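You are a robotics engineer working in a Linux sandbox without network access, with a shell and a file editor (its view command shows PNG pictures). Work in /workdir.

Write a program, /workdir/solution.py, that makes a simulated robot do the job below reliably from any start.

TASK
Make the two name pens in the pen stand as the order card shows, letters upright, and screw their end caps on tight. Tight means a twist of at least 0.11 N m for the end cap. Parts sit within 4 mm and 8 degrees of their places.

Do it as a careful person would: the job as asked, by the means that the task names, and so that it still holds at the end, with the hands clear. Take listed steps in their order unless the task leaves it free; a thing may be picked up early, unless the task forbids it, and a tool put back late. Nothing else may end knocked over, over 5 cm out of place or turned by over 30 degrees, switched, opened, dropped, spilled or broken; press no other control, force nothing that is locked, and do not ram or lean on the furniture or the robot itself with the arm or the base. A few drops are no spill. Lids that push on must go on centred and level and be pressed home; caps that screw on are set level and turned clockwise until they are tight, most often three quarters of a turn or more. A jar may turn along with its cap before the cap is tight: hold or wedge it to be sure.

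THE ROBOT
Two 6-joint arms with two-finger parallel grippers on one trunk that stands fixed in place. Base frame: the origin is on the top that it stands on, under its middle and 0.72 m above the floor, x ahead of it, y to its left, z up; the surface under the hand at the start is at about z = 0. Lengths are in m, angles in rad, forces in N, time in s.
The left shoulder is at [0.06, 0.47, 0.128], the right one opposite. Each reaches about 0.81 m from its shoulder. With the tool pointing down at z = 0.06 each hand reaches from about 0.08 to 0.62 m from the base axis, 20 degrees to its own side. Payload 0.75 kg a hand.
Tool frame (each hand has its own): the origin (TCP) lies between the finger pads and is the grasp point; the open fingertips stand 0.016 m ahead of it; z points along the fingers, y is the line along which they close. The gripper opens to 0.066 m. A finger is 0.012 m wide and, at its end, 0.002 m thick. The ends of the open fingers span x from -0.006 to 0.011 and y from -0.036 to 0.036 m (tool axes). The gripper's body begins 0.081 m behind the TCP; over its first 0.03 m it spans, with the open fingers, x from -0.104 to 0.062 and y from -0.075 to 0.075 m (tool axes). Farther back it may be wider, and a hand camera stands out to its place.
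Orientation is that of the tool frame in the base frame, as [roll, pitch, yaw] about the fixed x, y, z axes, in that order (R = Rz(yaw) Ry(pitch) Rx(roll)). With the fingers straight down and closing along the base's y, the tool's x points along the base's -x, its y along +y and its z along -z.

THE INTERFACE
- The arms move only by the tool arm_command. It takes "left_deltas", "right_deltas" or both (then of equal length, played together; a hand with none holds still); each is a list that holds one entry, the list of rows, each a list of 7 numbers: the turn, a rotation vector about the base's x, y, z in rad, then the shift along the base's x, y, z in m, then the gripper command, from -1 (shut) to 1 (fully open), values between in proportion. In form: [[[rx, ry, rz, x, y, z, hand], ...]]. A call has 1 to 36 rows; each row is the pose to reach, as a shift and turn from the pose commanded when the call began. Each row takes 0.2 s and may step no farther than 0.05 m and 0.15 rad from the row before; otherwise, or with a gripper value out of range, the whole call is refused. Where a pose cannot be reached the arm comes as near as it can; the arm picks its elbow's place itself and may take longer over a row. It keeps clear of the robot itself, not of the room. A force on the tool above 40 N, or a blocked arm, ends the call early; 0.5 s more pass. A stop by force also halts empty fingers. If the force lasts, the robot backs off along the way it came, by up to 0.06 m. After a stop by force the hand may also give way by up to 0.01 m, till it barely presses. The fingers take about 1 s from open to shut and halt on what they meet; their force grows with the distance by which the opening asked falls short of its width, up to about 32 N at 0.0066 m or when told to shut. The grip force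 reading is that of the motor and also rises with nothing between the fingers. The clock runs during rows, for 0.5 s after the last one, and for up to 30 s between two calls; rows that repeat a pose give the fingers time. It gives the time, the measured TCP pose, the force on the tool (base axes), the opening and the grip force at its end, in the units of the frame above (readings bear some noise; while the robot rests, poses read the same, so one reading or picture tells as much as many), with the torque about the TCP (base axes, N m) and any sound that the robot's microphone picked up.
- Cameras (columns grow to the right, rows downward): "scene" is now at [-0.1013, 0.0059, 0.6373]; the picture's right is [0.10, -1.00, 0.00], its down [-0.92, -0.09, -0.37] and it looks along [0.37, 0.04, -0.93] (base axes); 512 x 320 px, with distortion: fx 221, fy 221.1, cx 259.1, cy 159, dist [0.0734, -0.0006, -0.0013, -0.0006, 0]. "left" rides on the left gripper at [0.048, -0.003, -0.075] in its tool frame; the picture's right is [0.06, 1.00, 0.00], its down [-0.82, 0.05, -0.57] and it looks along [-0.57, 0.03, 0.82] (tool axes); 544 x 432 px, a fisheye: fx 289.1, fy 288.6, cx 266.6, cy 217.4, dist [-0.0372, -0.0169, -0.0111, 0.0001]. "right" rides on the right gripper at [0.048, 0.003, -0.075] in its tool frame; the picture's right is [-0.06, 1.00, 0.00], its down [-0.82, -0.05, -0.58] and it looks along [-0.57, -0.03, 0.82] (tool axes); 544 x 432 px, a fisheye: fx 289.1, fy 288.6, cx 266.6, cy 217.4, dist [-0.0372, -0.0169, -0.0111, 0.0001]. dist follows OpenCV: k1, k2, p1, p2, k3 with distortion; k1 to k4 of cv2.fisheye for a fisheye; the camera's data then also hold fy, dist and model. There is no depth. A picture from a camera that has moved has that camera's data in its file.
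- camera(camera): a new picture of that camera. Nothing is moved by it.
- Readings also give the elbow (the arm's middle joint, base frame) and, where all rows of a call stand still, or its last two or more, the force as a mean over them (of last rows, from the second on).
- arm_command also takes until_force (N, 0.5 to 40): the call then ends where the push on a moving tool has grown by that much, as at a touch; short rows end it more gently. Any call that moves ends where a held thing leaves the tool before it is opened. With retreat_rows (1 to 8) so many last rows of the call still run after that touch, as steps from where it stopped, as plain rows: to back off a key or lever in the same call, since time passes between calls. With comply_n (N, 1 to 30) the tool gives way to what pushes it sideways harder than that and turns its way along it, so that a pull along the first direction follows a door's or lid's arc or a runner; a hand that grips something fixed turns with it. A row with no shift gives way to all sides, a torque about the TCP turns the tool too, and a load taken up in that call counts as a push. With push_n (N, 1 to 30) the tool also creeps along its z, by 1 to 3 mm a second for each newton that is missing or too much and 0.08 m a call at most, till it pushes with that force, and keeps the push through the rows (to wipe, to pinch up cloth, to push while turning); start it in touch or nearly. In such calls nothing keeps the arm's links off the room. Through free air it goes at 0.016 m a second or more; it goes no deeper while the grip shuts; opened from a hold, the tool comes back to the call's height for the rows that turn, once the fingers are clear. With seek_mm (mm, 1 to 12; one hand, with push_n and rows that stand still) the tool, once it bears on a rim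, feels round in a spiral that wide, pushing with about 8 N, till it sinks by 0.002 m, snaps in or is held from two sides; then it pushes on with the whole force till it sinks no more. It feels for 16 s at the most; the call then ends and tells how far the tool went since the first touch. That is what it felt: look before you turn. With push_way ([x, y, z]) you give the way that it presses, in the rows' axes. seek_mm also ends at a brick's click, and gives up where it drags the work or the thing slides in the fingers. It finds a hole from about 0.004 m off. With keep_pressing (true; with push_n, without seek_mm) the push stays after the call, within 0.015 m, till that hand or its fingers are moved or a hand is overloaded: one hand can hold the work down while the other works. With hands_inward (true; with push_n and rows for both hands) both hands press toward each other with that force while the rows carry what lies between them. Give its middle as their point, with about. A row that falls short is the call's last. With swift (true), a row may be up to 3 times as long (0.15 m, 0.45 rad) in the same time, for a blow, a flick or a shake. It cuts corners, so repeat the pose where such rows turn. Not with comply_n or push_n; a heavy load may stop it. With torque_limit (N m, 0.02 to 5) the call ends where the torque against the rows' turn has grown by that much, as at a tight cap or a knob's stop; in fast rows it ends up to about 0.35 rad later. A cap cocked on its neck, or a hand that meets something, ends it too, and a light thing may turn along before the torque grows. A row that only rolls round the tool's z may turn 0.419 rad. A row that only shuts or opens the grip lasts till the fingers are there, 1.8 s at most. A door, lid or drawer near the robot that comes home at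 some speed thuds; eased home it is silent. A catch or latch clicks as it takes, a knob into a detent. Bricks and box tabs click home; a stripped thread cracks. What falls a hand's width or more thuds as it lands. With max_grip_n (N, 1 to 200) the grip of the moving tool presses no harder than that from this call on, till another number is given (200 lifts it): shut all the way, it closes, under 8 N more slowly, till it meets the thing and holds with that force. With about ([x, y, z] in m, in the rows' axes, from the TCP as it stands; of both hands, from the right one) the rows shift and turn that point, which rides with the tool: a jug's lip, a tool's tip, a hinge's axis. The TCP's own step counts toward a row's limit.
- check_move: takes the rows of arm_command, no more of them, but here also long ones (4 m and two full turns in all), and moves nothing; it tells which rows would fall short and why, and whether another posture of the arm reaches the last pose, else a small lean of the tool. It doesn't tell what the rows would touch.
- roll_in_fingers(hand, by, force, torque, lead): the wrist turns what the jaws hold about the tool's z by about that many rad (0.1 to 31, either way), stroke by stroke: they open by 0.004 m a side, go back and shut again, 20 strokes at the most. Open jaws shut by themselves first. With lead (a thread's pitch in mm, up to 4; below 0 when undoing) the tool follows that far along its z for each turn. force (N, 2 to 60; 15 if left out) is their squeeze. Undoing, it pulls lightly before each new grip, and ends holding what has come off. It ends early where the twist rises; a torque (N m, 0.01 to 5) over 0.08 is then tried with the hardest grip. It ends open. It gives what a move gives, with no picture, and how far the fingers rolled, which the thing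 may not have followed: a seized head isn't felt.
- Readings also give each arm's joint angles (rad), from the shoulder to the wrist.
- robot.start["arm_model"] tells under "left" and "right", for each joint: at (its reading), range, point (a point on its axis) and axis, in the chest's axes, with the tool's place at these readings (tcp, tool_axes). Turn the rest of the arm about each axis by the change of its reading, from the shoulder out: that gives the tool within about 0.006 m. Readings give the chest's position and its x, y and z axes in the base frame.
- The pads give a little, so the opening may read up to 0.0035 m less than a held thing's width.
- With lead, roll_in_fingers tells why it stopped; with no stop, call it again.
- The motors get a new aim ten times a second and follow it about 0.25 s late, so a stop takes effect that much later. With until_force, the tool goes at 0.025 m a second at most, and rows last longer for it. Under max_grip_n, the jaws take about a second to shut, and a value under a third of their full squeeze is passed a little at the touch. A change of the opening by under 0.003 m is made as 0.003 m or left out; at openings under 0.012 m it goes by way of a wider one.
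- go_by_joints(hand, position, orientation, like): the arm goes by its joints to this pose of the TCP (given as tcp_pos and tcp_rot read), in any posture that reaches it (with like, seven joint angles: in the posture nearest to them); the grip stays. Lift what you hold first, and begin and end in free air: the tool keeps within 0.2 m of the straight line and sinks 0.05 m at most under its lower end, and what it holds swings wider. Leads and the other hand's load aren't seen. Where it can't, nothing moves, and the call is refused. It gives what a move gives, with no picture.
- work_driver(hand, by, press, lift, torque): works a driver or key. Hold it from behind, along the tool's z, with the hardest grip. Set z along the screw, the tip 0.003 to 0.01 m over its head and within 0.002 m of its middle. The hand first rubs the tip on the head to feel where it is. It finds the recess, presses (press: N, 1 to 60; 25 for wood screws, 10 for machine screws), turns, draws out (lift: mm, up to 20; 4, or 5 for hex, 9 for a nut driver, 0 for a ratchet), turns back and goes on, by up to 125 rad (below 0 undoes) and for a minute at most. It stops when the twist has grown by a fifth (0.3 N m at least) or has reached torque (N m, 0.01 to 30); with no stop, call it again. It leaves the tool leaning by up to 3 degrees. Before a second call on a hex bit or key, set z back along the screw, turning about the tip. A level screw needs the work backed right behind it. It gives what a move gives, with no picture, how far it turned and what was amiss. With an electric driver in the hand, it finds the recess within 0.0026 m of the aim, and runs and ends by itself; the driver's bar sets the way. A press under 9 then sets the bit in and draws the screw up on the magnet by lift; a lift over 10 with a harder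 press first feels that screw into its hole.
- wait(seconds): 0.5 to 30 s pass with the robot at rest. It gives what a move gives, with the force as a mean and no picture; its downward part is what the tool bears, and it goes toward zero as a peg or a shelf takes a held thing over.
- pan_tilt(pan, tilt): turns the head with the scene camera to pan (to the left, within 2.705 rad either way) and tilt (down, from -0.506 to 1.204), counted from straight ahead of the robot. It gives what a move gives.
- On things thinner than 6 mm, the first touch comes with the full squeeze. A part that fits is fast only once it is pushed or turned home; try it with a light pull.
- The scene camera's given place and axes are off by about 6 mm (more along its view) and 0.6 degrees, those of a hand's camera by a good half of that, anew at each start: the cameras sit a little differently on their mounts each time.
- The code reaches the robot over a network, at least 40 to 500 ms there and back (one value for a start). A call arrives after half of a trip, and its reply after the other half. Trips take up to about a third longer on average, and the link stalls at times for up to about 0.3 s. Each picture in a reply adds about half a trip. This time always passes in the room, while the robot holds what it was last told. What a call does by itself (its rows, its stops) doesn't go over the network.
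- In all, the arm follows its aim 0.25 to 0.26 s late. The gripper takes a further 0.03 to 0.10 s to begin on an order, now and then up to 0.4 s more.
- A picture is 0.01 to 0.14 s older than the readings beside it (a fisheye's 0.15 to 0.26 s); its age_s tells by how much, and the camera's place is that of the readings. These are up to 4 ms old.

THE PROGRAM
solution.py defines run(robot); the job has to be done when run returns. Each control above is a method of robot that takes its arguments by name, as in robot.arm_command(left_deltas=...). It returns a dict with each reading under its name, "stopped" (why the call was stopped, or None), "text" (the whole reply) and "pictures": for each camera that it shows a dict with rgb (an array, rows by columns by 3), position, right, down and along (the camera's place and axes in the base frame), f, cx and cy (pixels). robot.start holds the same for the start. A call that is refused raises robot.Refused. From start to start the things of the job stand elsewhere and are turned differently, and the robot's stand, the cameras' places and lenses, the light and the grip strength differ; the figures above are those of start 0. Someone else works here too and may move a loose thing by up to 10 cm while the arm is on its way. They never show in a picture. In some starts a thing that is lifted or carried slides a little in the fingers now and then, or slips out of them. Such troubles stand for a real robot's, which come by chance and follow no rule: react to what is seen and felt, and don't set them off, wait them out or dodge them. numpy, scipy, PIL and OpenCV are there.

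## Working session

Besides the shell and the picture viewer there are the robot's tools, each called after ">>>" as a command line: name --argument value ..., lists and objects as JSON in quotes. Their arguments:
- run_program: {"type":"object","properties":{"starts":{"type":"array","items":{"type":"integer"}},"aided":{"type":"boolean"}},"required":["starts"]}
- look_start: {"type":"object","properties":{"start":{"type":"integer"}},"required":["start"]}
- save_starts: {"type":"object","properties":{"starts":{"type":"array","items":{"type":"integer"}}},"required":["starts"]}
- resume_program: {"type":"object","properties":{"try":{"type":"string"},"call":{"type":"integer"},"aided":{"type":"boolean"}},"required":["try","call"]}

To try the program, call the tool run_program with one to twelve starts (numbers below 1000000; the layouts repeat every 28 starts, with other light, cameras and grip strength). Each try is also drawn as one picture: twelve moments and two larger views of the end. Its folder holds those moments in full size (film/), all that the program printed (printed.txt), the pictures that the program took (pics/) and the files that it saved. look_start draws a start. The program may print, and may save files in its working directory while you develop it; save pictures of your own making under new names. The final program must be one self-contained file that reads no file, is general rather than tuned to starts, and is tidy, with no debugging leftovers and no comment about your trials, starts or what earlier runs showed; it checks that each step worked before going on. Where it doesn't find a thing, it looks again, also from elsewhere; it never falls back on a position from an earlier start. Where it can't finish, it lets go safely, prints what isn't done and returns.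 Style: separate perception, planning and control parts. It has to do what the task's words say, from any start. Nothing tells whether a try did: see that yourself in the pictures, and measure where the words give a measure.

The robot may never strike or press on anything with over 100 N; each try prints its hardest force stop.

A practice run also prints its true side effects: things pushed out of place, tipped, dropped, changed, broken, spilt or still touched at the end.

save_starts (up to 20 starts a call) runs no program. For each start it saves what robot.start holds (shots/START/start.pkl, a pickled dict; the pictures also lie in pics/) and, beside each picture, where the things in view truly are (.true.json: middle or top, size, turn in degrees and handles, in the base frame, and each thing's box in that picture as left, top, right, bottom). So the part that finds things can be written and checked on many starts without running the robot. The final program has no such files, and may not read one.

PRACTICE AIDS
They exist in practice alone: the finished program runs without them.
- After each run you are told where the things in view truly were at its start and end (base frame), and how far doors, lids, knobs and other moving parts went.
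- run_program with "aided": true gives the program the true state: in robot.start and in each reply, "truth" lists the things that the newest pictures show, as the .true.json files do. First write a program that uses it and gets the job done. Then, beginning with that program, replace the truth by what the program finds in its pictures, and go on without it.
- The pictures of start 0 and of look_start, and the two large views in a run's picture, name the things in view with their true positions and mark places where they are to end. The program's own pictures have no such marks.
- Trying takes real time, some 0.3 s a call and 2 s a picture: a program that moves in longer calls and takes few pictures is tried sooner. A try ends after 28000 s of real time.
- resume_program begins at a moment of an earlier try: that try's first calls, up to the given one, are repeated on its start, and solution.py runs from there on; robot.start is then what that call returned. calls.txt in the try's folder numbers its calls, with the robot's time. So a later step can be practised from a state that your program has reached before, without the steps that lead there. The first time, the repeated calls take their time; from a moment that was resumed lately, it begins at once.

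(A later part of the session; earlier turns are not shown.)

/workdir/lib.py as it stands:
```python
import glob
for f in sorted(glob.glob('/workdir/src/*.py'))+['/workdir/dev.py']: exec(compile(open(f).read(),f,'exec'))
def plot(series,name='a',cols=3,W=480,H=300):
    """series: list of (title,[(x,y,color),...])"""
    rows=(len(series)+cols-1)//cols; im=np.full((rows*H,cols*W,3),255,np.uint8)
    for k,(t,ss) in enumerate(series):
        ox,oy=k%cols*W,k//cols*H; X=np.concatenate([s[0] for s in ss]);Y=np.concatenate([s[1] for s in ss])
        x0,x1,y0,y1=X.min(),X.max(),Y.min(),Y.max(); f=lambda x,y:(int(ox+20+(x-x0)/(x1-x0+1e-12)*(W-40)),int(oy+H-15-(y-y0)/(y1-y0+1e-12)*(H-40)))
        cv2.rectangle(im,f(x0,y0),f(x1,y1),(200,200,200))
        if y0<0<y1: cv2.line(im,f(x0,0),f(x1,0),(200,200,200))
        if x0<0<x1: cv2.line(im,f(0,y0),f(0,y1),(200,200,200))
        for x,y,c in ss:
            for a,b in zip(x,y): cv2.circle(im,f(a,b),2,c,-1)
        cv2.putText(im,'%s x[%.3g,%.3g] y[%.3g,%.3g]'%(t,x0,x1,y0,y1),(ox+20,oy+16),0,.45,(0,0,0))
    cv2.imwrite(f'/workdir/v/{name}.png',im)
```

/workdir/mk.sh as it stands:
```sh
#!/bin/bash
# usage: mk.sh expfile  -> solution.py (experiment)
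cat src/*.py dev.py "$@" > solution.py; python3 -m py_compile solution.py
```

View /workdir/runs/026_start2/m.png

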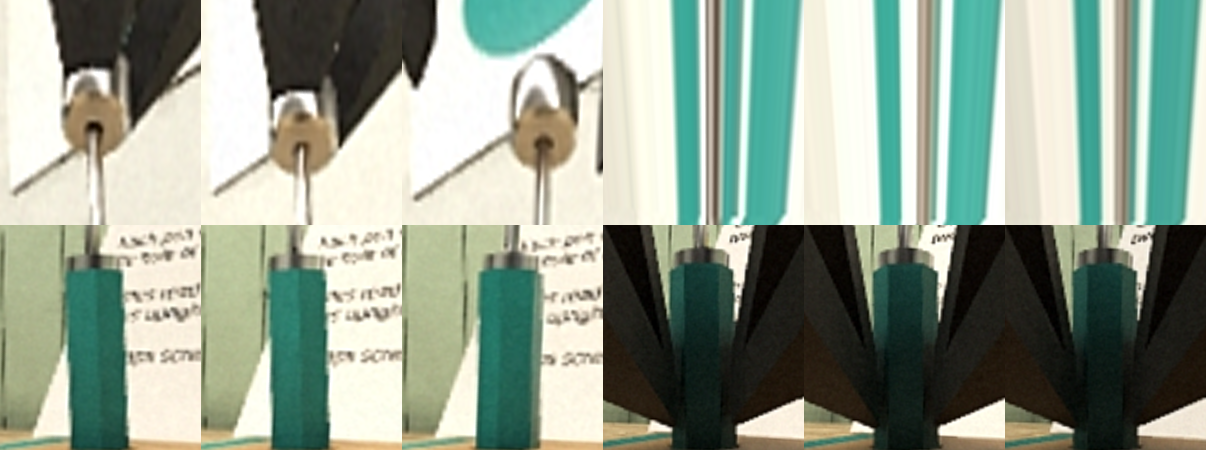

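```bash
cd /workdir; ls; wc -l src/* exp/* dev.py lib.py mk.sh; cat src/10_geometry.py src/20_camera.py
```

```text
E2.pkl
T2.pkl
__pycache__
base0.py
cal0.py
dev.py
exp
exp0.py
exp1.py
geo0.py
lib.py
mk.sh
mont.py
old
pics
runs
shots
solution.py
src
start0
v
  145 src/10_geometry.py
   79 src/20_camera.py
   96 src/30_outline.py
  124 src/50_space.py
   96 src/60_arm.py
   16 exp/b1.py
   16 exp/b2.py
   19 exp/c1.py
   16 exp/c2.py
   20 exp/c3.py
   72 exp/common.py
   17 exp/fric.py
   29 exp/p1.py
   29 exp/p2.py
   28 exp/p3.py
   33 dev.py
   15 lib.py
    3 mk.sh
  853 total
import itertools
from dataclasses import dataclass, field

import cv2
import numpy as np
from scipy import ndimage
from scipy.optimize import least_squares, linear_sum_assignment
from scipy.sparse.csgraph import dijkstra
from scipy.spatial.distance import cdist
from scipy.spatial.transform import Rotation

# ============================================================================
# Geometry
# ============================================================================

UP = np.array([0.0, 0.0, 1.0])
SIDES = ("left", "right")


def unit(v):
    v = np.asarray(v, float)
    return v / np.linalg.norm(v, axis=-1, keepdims=True)


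def wrap(angle, period=2 * np.pi):
    return (angle + period / 2) % period - period / 2


def heading(v):
    return np.arctan2(v[..., 1], v[..., 0])


def level(yaw):
    """The horizontal unit vector with this heading."""
    return np.stack([np.cos(yaw), np.sin(yaw), np.zeros_like(yaw)], -1)


def rotation(vector):
    return Rotation.from_rotvec(np.array(vector, float)).as_matrix()


def rotation_vector(matrix):
    return Rotation.from_matrix(matrix).as_rotvec()


def axis_turn(axis, angle):
    """Rotation matrices about a coordinate axis, for any array of angles."""
    angle = np.asarray(angle, float)
    i, j = (axis + 1) % 3, (axis + 2) % 3
    m = np.zeros(angle.shape + (3, 3))
    m[..., axis, axis] = 1
    m[..., i, i] = m[..., j, j] = np.cos(angle)
    m[..., j, i] = np.sin(angle)
    m[..., i, j] = -np.sin(angle)
    return m


def tool_frame(yaw, tilt=0.0, twist=0.0):
    """Fingers down, then leant by tilt toward the heading yaw; the camera trails."""
    return axis_turn(2, yaw) @ axis_turn(1, np.pi - np.asarray(tilt)) @ axis_turn(2, twist)


def apply(matrices, vectors):
    return np.einsum("...ij,...j->...i", matrices, vectors)


def transpose(matrices):
    return np.swapaxes(matrices, -1, -2)


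class Kinematics:
    """Closed-form model of one arm, with the errors that calibration finds in it.

    Joints: waist, shoulder, elbow, forearm roll, wrist pitch, wrist twist. The
    wrist pitch is kept positive, so that no path crosses the wrist's singularity.
    """

    JOINTS = [0, 1, 3, 4, 5, 6]
    ERROR_SPREAD = np.repeat([0.003, 0.006, 0.02, 0.02, 0.015, 0.01], 3)

    def __init__(self, model, chest):
        at, limits, point, axis = (np.array(model[key])[self.JOINTS] for key in ("at", "range", "point", "axis"))
        upper, fore, hand = point[2] - point[1], point[4] - point[2], np.array(model["tcp"]) - point[4]
        self.signs = np.sign([axis[0, 2], 1, 1, axis[3] @ fore, 1, axis[5] @ hand])
        self.shoulder = point[1] + chest
        self.upper, self.fore, self.hand = (np.linalg.norm(v) for v in (upper, fore, hand))
        self.crook = np.arctan2(upper @ level(at[0] * self.signs[0]), upper[2]) - at[1]
        self.low, self.high = limits[:, 0] + 0.1, limits[:, 1] - 0.1
        self.low[[2, 4]] = 0.45, 0.3
        self.set_errors(np.zeros(18))

    def set_errors(self, errors):
        """Camera shift and turn, six joint offsets, base turn and shift."""
        self.errors = errors
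        self.offsets, self.base_turn, self.base_shift = errors[6:12], rotation(errors[12:15]), errors[15:18]

    def _chain(self, q):
        q = np.asarray(q, float)
        waist = axis_turn(2, q[..., 0])
        elbow = self.upper * (waist @ axis_turn(1, q[..., 1] + self.crook))[..., 2]
        forearm = waist @ axis_turn(1, q[..., 1] + q[..., 2])
        wrist = elbow + self.fore * forearm[..., 2]
        frame = forearm @ axis_turn(2, q[..., 3]) @ axis_turn(1, q[..., 4]) @ axis_turn(2, q[..., 5])
        return elbow, wrist, wrist + self.hand * frame[..., 2], frame

    def read_pose(self, q):
        """The tool's pose as the robot itself reckons it."""
        _, _, tcp, frame = self._chain(q)
        return self.shoulder + tcp, frame

    def read_joints(self, position, frame):
        """Inverse of read_pose; NaN where the pose is out of reach."""
        wrist = position - self.hand * frame[..., 2] - self.shoulder
        out, up = np.hypot(wrist[..., 0], wrist[..., 1]), wrist[..., 2]
        with np.errstate(invalid="ignore"):
            bend = np.arccos((out ** 2 + up ** 2 - self.upper ** 2 - self.fore ** 2) / (2 * self.upper * self.fore))
        lean = np.arctan2(out, up) - np.arctan2(self.fore * np.sin(bend), self.upper + self.fore * np.cos(bend))
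        waist = heading(wrist)
        m = transpose(axis_turn(2, waist) @ axis_turn(1, lean + bend)) @ frame
        return np.stack(np.broadcast_arrays(
            waist, lean - self.crook, bend + self.crook, np.arctan2(m[..., 1, 2], m[..., 0, 2]),
            np.arccos(np.clip(m[..., 2, 2], -1, 1)), np.arctan2(m[..., 2, 1], -m[..., 2, 0])), -1)

    def links(self, q):
        """True elbow, wrist, TCP and tool frame."""
        *points, frame = self._chain(q + self.offsets)
        return *(p @ self.base_turn.T + self.shoulder + self.base_shift for p in points), self.base_turn @ frame

    def pose(self, q):
        return self.links(q)[2:]

    def joints(self, position, frame):
        """Joint readings at which the tool truly has this pose."""
        position = (position - self.shoulder - self.base_shift) @ self.base_turn + self.shoulder
        return self.read_joints(position, self.base_turn.T @ frame) - self.offsets

    def room(self, q):
        """Angle left to the nearest joint limit; negative if there is none."""
        return np.nan_to_num(np.minimum(q - self.low, self.high - q), nan=-1.0).min(-1)

    def jacobian(self, q, point):
        """Motion of a point that rides with the tool, per joint."""
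        position, frame = self.pose(q + 1e-5 * np.vstack([np.zeros(6), np.eye(6)]))
        moved = position + frame @ point
        return (moved[1:] - moved[0]).T / 1e-5


# ============================================================================
# Perception
# ============================================================================


class View:
    """A picture with its lens and its place in the room."""

    def __init__(self, data, arm=None, q=None):
        self.rgb = np.asarray(data["rgb"])[..., :3]
        self.focal = np.array([data["f"], data.get("fy", data["f"])])
        self.middle = np.array([data["cx"], data["cy"]])
        self.dist = np.array(data.get("dist", np.zeros(5)), float)
        self.fisheye = data.get("model") == "fisheye"
        self.position, self.frame = given_place(data)
        self.arm, self.q = arm, q
        self.update()

    def update(self):
        """Take over the newest calibration of the arm that carries the camera."""
        if self.arm is not None:
            self.position, self.frame = self.arm.camera_pose(self.q)

    def pixels(self, local):
        """Pixels of points given in the camera's axes."""
        x, y, z, k = local[..., 0], local[..., 1], local[..., 2], self.dist
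        if self.fisheye:
            across = np.maximum(np.hypot(x, y), 1e-12)
            angle = np.arctan2(across, z)
            t = np.minimum(angle, 1.15) ** 2
            scale = angle * (1 + t * (k[0] + t * (k[1] + t * (k[2] + t * k[3])))) / across
            x, y = x * scale, y * scale
        else:
            a, b = x / np.maximum(z, 1e-3), y / np.maximum(z, 1e-3)
            r = np.minimum(a * a + b * b, 4.0)
            scale = 1 + r * (k[0] + r * (k[1] + r * k[4]))
            x = a * scale + 2 * k[2] * a * b + k[3] * (r + 2 * a * a)
            y = b * scale + 2 * k[3] * a * b + k[2] * (r + 2 * b * b)
        return np.stack([x, y], -1) * self.focal + self.middle

    def project(self, points):
        return self.pixels((np.asarray(points) - self.position) @ self.frame)

    def rays(self, pixels):
        """Unit directions in the room through these pixels."""
        aim = (np.asarray(pixels, float) - self.middle) / self.focal
        flat = aim.copy()
        for _ in range(12):
            if self.fisheye:
                angle = np.linalg.norm(flat, axis=-1, keepdims=True)
                local = np.concatenate([flat * np.sinc(angle / np.pi), np.cos(angle)], -1)
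            else:
                local = np.concatenate([flat, np.ones_like(flat[..., :1])], -1)
            flat += 0.8 * (aim - (self.pixels(local) - self.middle) / self.focal)
        return unit(local) @ self.frame.T

    def at_height(self, pixels, z):
        rays = self.rays(pixels)
        return self.position + rays * (z - self.position[2]) / np.minimum(rays[..., 2:], -1e-3)

    def pixel_size(self, point):
        return np.linalg.norm(point - self.position, axis=-1) / self.focal[0]

    def frames(self, points, border=8):
        pixels = self.project(points)
        return ((pixels > border) & (pixels < np.array(self.rgb.shape[1::-1]) - border)).all(-1)

    def sample(self, points):
        """The colours at a grid of points in the room."""
        pixels = self.project(points).astype(np.float32)
        return cv2.remap(self.rgb, pixels[..., 0], pixels[..., 1], cv2.INTER_CUBIC,
                         borderMode=cv2.BORDER_REPLICATE).astype(np.float32)


def given_place(picture):
    axes = np.array([picture["right"], picture["down"], picture["along"]]).T
    return np.array(picture["position"], float), Rotation.from_matrix(axes).as_matrix()
```

```bash
cd /workdir; cat src/30_outline.py src/50_space.py src/60_arm.py
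```

```text
# ---- Fitting the outline of a known convex shape to one or more pictures


def turned_shape(profile, sides=24):
    """Corner points of a body of revolution, from (radius, height) pairs in mm."""
    ring = level(np.arange(sides) * 2 * np.pi / sides)
    return 1e-3 * np.vstack([ring * radius + UP * height for radius, height in profile])


def outline(view, corners, count=90):
    """Points on the outline of a convex body as this view sees it, with outward normals."""
    rays = corners - view.position
    ahead = unit(rays.mean(0))
    across = unit(np.cross(ahead, view.frame[:, 1]))
    flat = rays @ np.array([across, np.cross(ahead, across)]).T / (rays @ ahead)[:, None]
    ring = cv2.convexHull(flat.astype(np.float32), returnPoints=False)[:, 0]
    ring = np.append(ring, ring[0])
    gone = np.concatenate([[0], np.cumsum(np.linalg.norm(np.diff(flat[ring], axis=0), axis=1))])
    marks = (np.arange(count) + 0.5) * gone[-1] / count
    points = np.column_stack([np.interp(marks, gone, axis) for axis in corners[ring].T])
    edges = np.diff(corners[ring], axis=0)[np.searchsorted(gone, marks) - 1]
    normals = unit(np.cross(edges, points - view.position))
    return points, normals * np.sign(((points - corners.mean(0)) * normals).sum(1))[:, None]


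def edge_strength(view, points, normals, offsets, colour):
    """How much each place along each normal looks like the edge of a thing of this colour."""
    strip = view.sample(points[:, None] + offsets[:, None] * normals[:, None])
    pixel = view.pixel_size(points.mean(0)) / (offsets[1] - offsets[0])
    slope = pixel * np.linalg.norm(ndimage.gaussian_filter1d(np.sqrt(strip.clip(0) + 8), 0.7 * pixel, 1, order=1), axis=2)
    strength = slope / (slope + 0.7)
    if colour is not None:
        inside = ndimage.shift(colour(strip), (0, 1.6 * pixel), order=1, mode="nearest")
        strength *= 0.15 + 0.85 * inside
    return strength


@dataclass
class Fit:
    position: np.ndarray
    frame: np.ndarray
    score: float
    swelling: float = 0.0


def fit_outline(views, shape, position, frame, freedom, colour=None, usable=None):
    """The pose near the given one whose outline lies best on edges in the pictures.

    Each row of freedom is a change (shift, turn, swelling) that the pose may be off by, either way.
    usable(view, points, normals) tells which outline points can be trusted.
    """
    freedom = np.array(freedom, float)
    spread = np.random.default_rng(0).uniform(-1, 1, (1200, len(freedom)))
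    spread[0] = 0
    total, score = np.zeros(len(freedom)), 0.0
    for scales, count in (((1.0, 0.4, 0.15), 1200), ((0.12, 0.06, 0.03, 0.015), 300)):
        strengths, levers = [], []
        reach = scales[0] * 1.6 * np.linalg.norm(freedom[:, :3], axis=1).max() + 0.003
        step = max(min(view.pixel_size(position) for view in views) / 3, reach / 150)
        offsets = np.arange(-int(reach / step), int(reach / step) + 1) * step
        for view in views:
            points, normals = outline(view, position + shape @ frame.T)
            keep = view.frames(points) & (True if usable is None else usable(view, points, normals))
            if keep.sum() >= 6:
                points, normals = points[keep], normals[keep]
                strengths.append(edge_strength(view, points, normals, offsets, colour))
                levers.append(np.column_stack([normals, np.cross(points - position, normals), np.ones(len(points))]) @ freedom.T / step)
        if not strengths:
            return Fit(position, frame, 0.0)
        strengths, levers, best = np.vstack(strengths), np.vstack(levers), np.zeros(len(freedom))
        for scale in scales:
            blur = 0.5 * scale * np.sqrt((levers ** 2).sum(1).mean()) / count ** (1 / max(len(freedom), 2))
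            soft = ndimage.gaussian_filter1d(strengths, max(blur, 0.3), 1)
            trials = best + scale * spread[:count]
            where = np.clip(len(offsets) // 2 + total @ freedom[:, 6] / step + trials @ levers.T, 0, len(offsets) - 1.001)
            low, share, rows = where.astype(int), where % 1, np.arange(len(soft))
            scores = (soft[rows, low] * (1 - share) + soft[rows, low + 1] * share).mean(1)
            pick = np.argmax(scores - 0.015 * ((total + trials) ** 2).sum(1))
            best, score = trials[pick], scores[pick]
        total, motion = total + best, best @ freedom
        position, frame = position + motion[:3], rotation(motion[3:6]) @ frame
    return Fit(position, frame, score, total @ freedom[:, 6])


def shifts(*vectors):
    return [[*v, 0, 0, 0, 0] for v in vectors]


def turns(*vectors):
    return [[0, 0, 0, *v, 0] for v in vectors]


def swelling(amount):
    return [[0, 0, 0, 0, 0, 0, amount]]


# ============================================================================
# Planning
# ============================================================================

# Balls (x, y, z, radius in mm, tool frame) that cover a finger and the hand's body.
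FINGER_BALLS = 1e-3 * np.array([
    [0, 1.5, 13.5, 2.5], [3, 1.5, 13.5, 2.5], [7, 1.5, 13.5, 2.5], [-2, 3, 6, 4.5], [8, 3, 6, 4.5],
    [-3, 5, -4, 7], [9, 5, -4, 7], [-6, 9, -19, 10], [11, 9, -19, 10],
    [-10, 14, -40, 15], [14, 14, -40, 15], [-10, 14, -62, 18], [14, 14, -62, 18]])
BODY_BALLS = 1e-3 * np.array(
    [[x, y, -92, 21] for x in (-14, 12) for y in (-62, -31, 0, 31, 62)]
    + [[51, 0, -84, 16], [42, 0, -112, 24], [-82, -10, -108, 28], [-82, 10, -108, 28], [-48, 0, -122, 26],
       [0, 0, -130, 42], [0, 0, -165, 38], [0, 0, -200, 38]])


def hand_balls(opening):
    finger = FINGER_BALLS + [0, opening / 2, 0, 0]
    return np.vstack([finger, finger * [1, -1, 1, 1], BODY_BALLS])


def arm_balls(kin, q, hand):
    """Centres and radii of balls that cover the moving part of an arm."""
    elbow, wrist, tcp, frame = kin.links(q)
    shares = np.linspace(0, 1, 7)[:-1, None]
    fore = elbow[..., None, :] + shares * (wrist - elbow)[..., None, :]
    upper = elbow[..., None, :] + shares[1:4] * (kin.shoulder - elbow)[..., None, :]
    centres = np.concatenate([tcp[..., None, :] + hand[:, :3] @ transpose(frame), fore, upper], -2)
    return centres, np.concatenate([hand[:, 3], np.full(6, 0.04), np.full(3, 0.055)])


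def balls_along(a, b, radius):
    count = int(np.linalg.norm(np.subtract(b, a)) / max(radius, 0.004)) + 2
    return np.column_stack([np.linspace(a, b, count), np.full(count, radius)])


@dataclass
class Space:
    """What an arm must keep clear of: balls, boxes (centre, axes, half sizes) and the table."""
    balls: np.ndarray
    boxes: list
    floor: float = 0.0

    def gaps(self, centres, radii):
        """The least gap for each set of balls."""
        flat = centres.reshape(-1, 3)
        gap = flat[:, 2] - self.floor
        for centre, axes, half in self.boxes:
            outside = np.abs((flat - centre) @ axes) - half
            gap = np.minimum(gap, np.linalg.norm(np.maximum(outside, 0), axis=1) + np.minimum(outside.max(1), 0))
        near = self.balls[((self.balls[:, :3] > flat.min(0) - 0.15) & (self.balls[:, :3] < flat.max(0) + 0.15)).all(1)]
        if len(near):
            gap = np.minimum(gap, (cdist(flat, near[:, :3]) - near[:, 3]).min(1))
        return (gap.reshape(centres.shape[:-1]) - radii).min(-1)

    def clearance(self, kin, q, hand):
        return self.gaps(*arm_balls(kin, q, hand))


JOINT_LEVERS = np.array([0.5, 0.5, 0.4, 0.15, 0.2, 0.1])


def joint_line(a, b, step=0.015):
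    return np.linspace(a, b, int(np.abs(b - a) @ JOINT_LEVERS / step) + 2)


def find_route(kin, hand, space, start, goal, rng, margin=0.03):
    """A short chain of postures whose straight joint lines are free, or None.

    The margin is asked for in full only away from the two ends.
    """
    ends = np.array([start, goal])
    end_places, end_gaps = kin.pose(ends)[0], space.clearance(kin, ends, hand)

    def free(q):
        away = np.maximum(cdist(kin.pose(q)[0], end_places) - 0.01, 0)
        return space.clearance(kin, q, hand) >= np.minimum(margin, (end_gaps - 0.003 + 0.15 * away).min(1))

    nodes, known = ends, {}
    for spread in (0.0, 0.05, 0.1, 0.2, 0.3, 0.4):
        if spread:
            shares = rng.choice([0, 0.25, 0.5, 0.75, 1], (120, 1))
            extra = start + shares * (goal - start) + rng.normal(0, spread, (120, 6)) / (JOINT_LEVERS + 0.2)
            extra = np.clip(extra, kin.low, kin.high)
            nodes = np.vstack([nodes, extra[free(extra)][:25]])
        cost = cdist(nodes * JOINT_LEVERS, nodes * JOINT_LEVERS) + 0.03
        for _ in range(60):
            for (i, j), is_free in known.items():
                if not is_free:
                    cost[i, j] = cost[j, i] = 0
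            before = dijkstra(cost, indices=0, return_predecessors=True)[1]
            if before[1] < 0:
                break
            chain = [1]
            while chain[0]:
                chain.insert(0, before[chain[0]])
            for edge in zip(chain, chain[1:]):
                if edge not in known:
                    known[edge] = free(joint_line(*nodes[list(edge)])).all()
                if not known[edge]:
                    break
            else:
                return nodes[chain]
    return None


def sight_postures(arm, target, rng, azimuth, elevation, distance, off_axis=0.55, count=6000):
    """Random postures whose camera sees the target from within these ranges."""
    azimuths, elevations, distances = (rng.uniform(*span, count) for span in (azimuth, elevation, distance))
    outward = level(azimuths) * np.cos(elevations)[:, None] + UP * np.sin(elevations)[:, None]
    facing = axis_turn(2, azimuths) @ axis_turn(1, -np.pi / 2 - elevations) @ axis_turn(2, rng.uniform(-np.pi, np.pi, count))
    aside = np.column_stack([rng.uniform(-off_axis, off_axis, (count, 2)), np.zeros(count)])
    tools = facing @ rotation(aside) @ arm.mount[1].T
    q = arm.kin.joints(target + outward * distances[:, None] - tools @ arm.mount[0], tools)
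    return q[arm.kin.room(q) > 0.05]


def sight_gaps(cameras, target, centres, radii):
    """How far the lines from the cameras to the target pass by sets of balls."""
    line = target - cameras
    offset = centres - cameras[..., None, :]
    share = np.clip(np.einsum("...bi,...i->...b", offset, line) / (line * line).sum(-1)[..., None], 0, 1)
    return ((np.linalg.norm(offset - share[..., None] * line[..., None, :], axis=-1) - radii) / np.maximum(share, 0.3)).min(-1)


# ============================================================================
# Control
# ============================================================================


class Trouble(Exception):
    """A step did not work."""


class Arm:
    """One arm with its gripper and camera, commanded through its joints."""

    FULL_OPENING = 0.066

    def __init__(self, robot, side, start):
        self.robot, self.side = robot, side
        self.kin = Kinematics(start["arm_model"][side], np.array(start["chest position"]))
        self.take_readings(start)
        self.command, self.grip = self.q.copy(), 1.0
        self.mount_samples = []
        self.note_mount(start["pictures"][side])

    # ---- state

    def take_readings(self, reply):
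        frame = Rotation.from_euler("xyz", reply[self.side + "_tcp_rot"]).as_matrix()
        self.q = self.kin.read_joints(np.array(reply[self.side + "_tcp_pos"]), frame)
        self.opening = reply[self.side + "_grip_width"]
        self.force = np.array(reply[self.side + "_contact_force"])
        self.reply = reply
        return reply

    def pose(self):
        return self.kin.pose(self.q)

    def point(self, local):
        position, frame = self.pose()
        return position + frame @ local

    def note_mount(self, picture):
        """Average the camera's place on the hand as the robot gives it."""
        (tcp, tool), (position, frame) = self.kin.read_pose(self.q), given_place(picture)
        self.mount_samples.append(np.concatenate([tool.T @ (position - tcp), rotation_vector(tool.T @ frame)]))
        mean = np.mean(self.mount_samples, 0)
        self.mount = mean[:3], rotation(mean[3:])

    def camera_pose(self, q):
        (position, frame), errors = self.kin.pose(q), self.kin.errors
        return position + frame @ (self.mount[0] + errors[:3]), frame @ self.mount[1] @ rotation(errors[3:6])

    def look(self):
        picture = self.robot.camera(camera=self.side)["pictures"][self.side]
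        position, frame = given_place(picture)
        tool = frame @ self.mount[1].T
        return View(picture, self, self.kin.read_joints(position - tool @ self.mount[0], tool))

    # ---- motion

    def play(self, postures, **options):
        """Command one posture per row."""
        for first in range(0, len(postures), 36):
            part = np.array(postures[first:first + 36])
            (origin, frame), (positions, frames) = self.kin.read_pose(self.command), self.kin.read_pose(part)
            rows = np.column_stack([rotation_vector(frames @ frame.T), positions - origin, np.full(len(part), self.grip)])
            reply = self.take_readings(self.robot.arm_command(**{self.side + "_deltas": [rows.tolist()]}, **options))
            self.command = part[-1]
            if reply["stopped"]:
                self.command = self.q.copy()
                break
        return reply

    def follow(self, chain, pace=1.0, rest=0, **options):
        """Run along straight joint lines through these commands, at a share of full speed."""
        dense = np.vstack([joint_line(a, b, 0.002) for a, b in zip([self.command, *chain], chain)])
        positions, frames = self.kin.read_pose(dense)
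        steps = np.maximum(np.linalg.norm(np.diff(positions, axis=0), axis=1) / 0.045,
                           np.linalg.norm(rotation_vector(frames[1:] @ transpose(frames[:-1])), axis=1) / 0.135)
        steps = np.maximum(steps, np.abs(np.diff(dense, axis=0)).max(1) / 0.2)
        gone = np.concatenate([[0], np.cumsum(steps / pace + 1e-9)])
        marks = np.linspace(0, gone[-1], int(gone[-1]) + 2)[1:]
        rows = np.column_stack([np.interp(marks, gone, joint) for joint in dense.T])
        return self.play([*rows] + [rows[-1]] * rest, **options)

    def jump(self, q):
        """Go by the robot's own joint move, which also sets the command anew."""
        position, frame = self.kin.read_pose(q)
        self.take_readings(self.robot.go_by_joints(
            hand=self.side, position=position.tolist(), orientation=Rotation.from_matrix(frame).as_euler("xyz").tolist(),
            like=np.insert(q * self.kin.signs, 2, 0).tolist()))
        self.command = q.copy()

    def set_opening(self, opening, **options):
        self.grip = float(np.clip(2 * opening / self.FULL_OPENING - 1, -1, 1))
        return self.play([self.command], **options)
```

```bash
cd /workdir; cat dev.py mk.sh lib.py exp/common.py
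```

```text
# ---- development helpers
import pickle, os, sys, time
np.set_printoptions(precision=4, suppress=True, linewidth=200)
def short(r):
    return ' | '.join(l for l in r['text'].split('\n') if not l.startswith(('left_','right_','chest','head','t:')) and 'joints allow' not in l)
LOG=[]; VIEWS=[]
_play=Arm.play
def play(self,postures,**o):
    q0,c0=self.q.copy(),self.command.copy(); r=_play(self,postures,**o)
    LOG.append((self.side,q0,c0,np.array(postures),self.q.copy(),self.force,r['t'],o,self.opening))
    if r['stopped']: print('STOP',short(r))
    return r
Arm.play=play
_look=Arm.look
def look(self):
    v=_look(self); VIEWS.append((self.side,v.q,v.position,v.frame,self.opening)); return v
Arm.look=look
def setup(robot,s=2,cmd=None):
    st=pickle.load(open(f'/workdir/shots/{s}/start.pkl','rb')); E=pickle.load(open(f'/workdir/E{s}.pkl','rb')); A={}
    for h in SIDES:
        a=A[h]=Arm(robot,h,st); a.kin.set_errors(E[h])
        a.mount=(np.array([.0476,-.003,-.0737]),rotation([-.4907,-.4614,1.4598])) if h=='left' else (np.array([.0474,.0026,-.0745]),rotation([-.4691,-.4989,1.5737]))
        a.take_readings(robot.start)
        if cmd: a.command,a.grip=pickle.load(open(cmd,'rb'))[h]
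    return A['left'],A['right']
def finish(*arms):
    pickle.dump((LOG,VIEWS),open('log.pkl','wb')); pickle.dump({a.side:(a.command,a.grip) for a in arms},open('cmd.pkl','wb'))
def show(r,*names):
    for t in r.get('truth',[]):
        if any(n in t['name'] for n in names): print('   ',t['name'],t['centre'],t['yaw'],t['tilt'],t['foot_top_z'])
def save(name,im): cv2.imwrite(name+'.png',np.ascontiguousarray(im[...,::-1]).clip(0,255).astype(np.uint8))
#!/bin/bash
# usage: mk.sh expfile  -> solution.py (experiment)
cat src/*.py dev.py "$@" > solution.py; python3 -m py_compile solution.py
import glob
for f in sorted(glob.glob('/workdir/src/*.py'))+['/workdir/dev.py']: exec(compile(open(f).read(),f,'exec'))
def plot(series,name='a',cols=3,W=480,H=300):
    """series: list of (title,[(x,y,color),...])"""
    rows=(len(series)+cols-1)//cols; im=np.full((rows*H,cols*W,3),255,np.uint8)
    for k,(t,ss) in enumerate(series):
        ox,oy=k%cols*W,k//cols*H; X=np.concatenate([s[0] for s in ss]);Y=np.concatenate([s[1] for s in ss])
        x0,x1,y0,y1=X.min(),X.max(),Y.min(),Y.max(); f=lambda x,y:(int(ox+20+(x-x0)/(x1-x0+1e-12)*(W-40)),int(oy+H-15-(y-y0)/(y1-y0+1e-12)*(H-40)))
        cv2.rectangle(im,f(x0,y0),f(x1,y1),(200,200,200))
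        if y0<0<y1: cv2.line(im,f(x0,0),f(x1,0),(200,200,200))
        if x0<0<x1: cv2.line(im,f(0,y0),f(0,y1),(200,200,200))
        for x,y,c in ss:
            for a,b in zip(x,y): cv2.circle(im,f(a,b),2,c,-1)
        cv2.putText(im,'%s x[%.3g,%.3g] y[%.3g,%.3g]'%(t,x0,x1,y0,y1),(ox+20,oy+16),0,.45,(0,0,0))
    cv2.imwrite(f'/workdir/v/{name}.png',im)
HT=np.array([.2694,.0454,.0428]);HP=np.array([.2691,-.0448,.0429]); rng=np.random.default_rng(0)
ST=(HT+HP)/2
def space_for(a,o,extra=[]):
    c,r=arm_balls(o.kin,o.q,hand_balls(o.opening))
    balls=[np.c_[c,r],balls_along([0,0,0],[-.1,0,.64],.05),*extra]
    return Space(np.vstack(balls),[(ST*[1,1,.5],np.eye(3),np.array([.022,.075,.0215])),(ST*[1,1,0],np.eye(3),np.array([.035,.095,.008])),(np.array([.56,0,.15]),np.eye(3),np.array([.05,.3,.25]))])
def travel(a,o,q,load=np.zeros((0,4)),extra=[],pace=.8):
    hand=np.vstack([hand_balls(a.opening),load]); r=find_route(a.kin,hand,space_for(a,o,extra),a.q,q,rng)
    a.follow(r[1:],pace=pace); return r
def line(a,p,F=None,pace=.25,**o):
    p0,F0=a.kin.pose(a.command); F=F0 if F is None else F
    s=np.linspace(0,1,6)[1:,None]
    return a.follow(a.kin.joints(p0+s*(p-p0),rotation(s*rotation_vector(F@F0.T))@F0),pace=pace,**o)
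def watch(a,o,target,az,el=(.15,.6),dist=(.11,.22),extra=[],block=None):
    q=sight_postures(a,target,rng,az,el,dist,count=20000); hand=hand_balls(a.opening)
    cam=a.camera_pose(q)[0]; c,r=arm_balls(a.kin,q,hand)
    ok=sight_gaps(cam,target,c[:,:26],r[:26])>.025
    q,cam=q[ok],cam[ok]; cl=space_for(a,o,extra).clearance(a.kin,q,hand)
    sc=np.where(cl>.025,np.linalg.norm(cam-target,axis=1)+.03*abs(wrap(heading(cam-target)-np.mean(az))),9); i=sc.argmin()
    print('watch',len(q),(cl>.025).sum(),q[i].round(2),'d %.3f az %.2f'%(np.linalg.norm(cam[i]-target),heading(cam[i]-target)),cam[i]); return q[i]
def side(v,X,w=.02,z=(-.02,.02),res=.0002):
    d=X-v.position; e=unit([d[1],-d[0],0]); us=np.arange(-w,w+res/2,res); zs=np.arange(z[1],z[0],-res)
    return v.sample(X+us[None,:,None]*e+zs[:,None,None]*UP),us,zs,e
def info(a): return '%s F %s w %.4f t %.1f'%(a.pose()[0],a.force,a.opening,a.reply['t'])
X,Y=np.eye(3)[:2]
def sig(x): return 1/(1+np.exp(-np.clip(x,-20,20)))
def lg(c): return np.log(c.clip(0)+8)
teal=lambda c:sig((lg(c)[...,1]-lg(c)[...,0]-.35)/.08)
dark=lambda c:sig((95-c[...,0])/10)*sig((lg(c)[...,0]-lg(c)[...,1])/.08)
BARREL=turned_shape([(5.9,0),(5.9,26)]); HOLE=turned_shape([(6.9,0)])
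def draw(v,X0,fits,w=.016,z=(-.016,.016),res=.0001):
    im,us,zs,e=side(v,X0,w,z,res); im=im.clip(0,255).astype(np.uint8); n=np.cross(e,UP)
    for sh,f in fits:
        P,_=outline(v,f.position+sh@f.frame.T,40); d=P-v.position; P=v.position+d*((X0-v.position)@n/(d@n))[:,None]-X0
        for p in P: cv2.circle(im,(int(round((p@e+w)/res)),int(round((z[1]-p[2])/res))),1,(255,0,0),-1)
    return im
def sideways(v,p): d=p-v.position; return unit([d[1],-d[0],0])
def nudge(a,pt,d,W=(0,0,0,1,1,1.)):
    J=a.kin.jacobian(a.q,pt)[:2]; W=np.array(W); dq=W*(J.T@np.linalg.solve((J*W)@J.T,d[:2])); return dq
def fine(a,pt,goal,tol=.0003,tries=10):
    es=[]
    for i in range(tries):
        e=goal-a.point(pt); es.append((e*1e3).round(1).tolist())
        if np.linalg.norm(e[:2])<tol: break
        a.play([a.command+nudge(a,pt,e)*.9])
    print('fine',es)
def shoulder(a,pt,dz,n=4,**o):
    dq=np.zeros(6); dq[1]=dz/a.kin.jacobian(a.q,pt)[2,1]; return a.play([a.command+dq*(i+1)/n for i in range(n)],**o)
def sagof(a):
    el,wr,tcp,F=a.kin._chain(a.q); r=lambda p:p@level(a.q[0]); l2=(r(wr)-r(el))*1.3+(r(tcp)-r(wr))*.35; l1=r(el)*2.2+l2
    return np.array([0,.003+.015*l1,.022*l2,-.008*np.sin(a.q[3])*np.sin(a.q[4])*np.sin(a.q[1]+a.q[2]),0,0])
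def draw_step(a,pt,d,dz=0):
    """relax all joints; wrist takes d; shoulder takes dz"""
    s=sagof(a); c=a.q-s; J=a.kin.jacobian(a.q,pt); rows=[]
    dq=np.zeros(6); dq[3:5]=np.linalg.solve(J[:2,3:5],d[:2])
    lev=np.linalg.norm(J[:2],axis=0); go=abs(dq)*lev>.00025; dq*=go; dq[5]=-dq[3]*np.cos(a.q[4])*0
    dz=dz-J[2]@dq; k=dz/J[2,1]; kick=np.sign(dq)*.004
    if abs(dz)>.001: dq[1]=k; kick[1]=np.sign(k)*s[1]*.8
    return a.play([c+dq+kick]*2+[c+dq])
CUBE=.0075*np.array(list(itertools.product((-1,1),repeat=3)))
ROD=turned_shape([(.6,0),(1.2,-.6),(1.5,-1.5),(1.5,-25)])
white=lambda c:sig((lg(c)[...,2]-lg(c)[...,0]+.33)/.05)*sig((c[...,1]-70)/10)
def not_hidden(a,m=.0012):
    p,F=a.pose(); hw=a.opening/2
    def f(v,P,N):
        l=((P+N*.0007)[:,None]+np.linspace(.001,.06,40)[:,None]*unit(v.position-P)[:,None]-p)@F; back=.016-l[...,2]; y=abs(l[...,1])-hw
        return ~((back>-m)&(abs(l[...,0]-.003)<.0055+.37*back+m)&(y>.087*back-.0003)&(y<.002+.5*back+m)).any(1)
    return f
def find_rod(vs,T,r=.005):
    return fit_outline(vs,ROD,T,np.eye(3),shifts(X*r,Y*r,UP*r*.6)+turns(X*.04,Y*.04),None,lambda v,p,n:n[:,2]>-.3)
def lower(a,p,F,pt=np.zeros(3)):
    line(a,p+[0,0,.015],F); e=p+[0,0,.015]-a.pose()[0]; line(a,p+e,F,pace=.15); print('lower',((a.pose()[0]-p)*1e3).round(1),a.force)
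```

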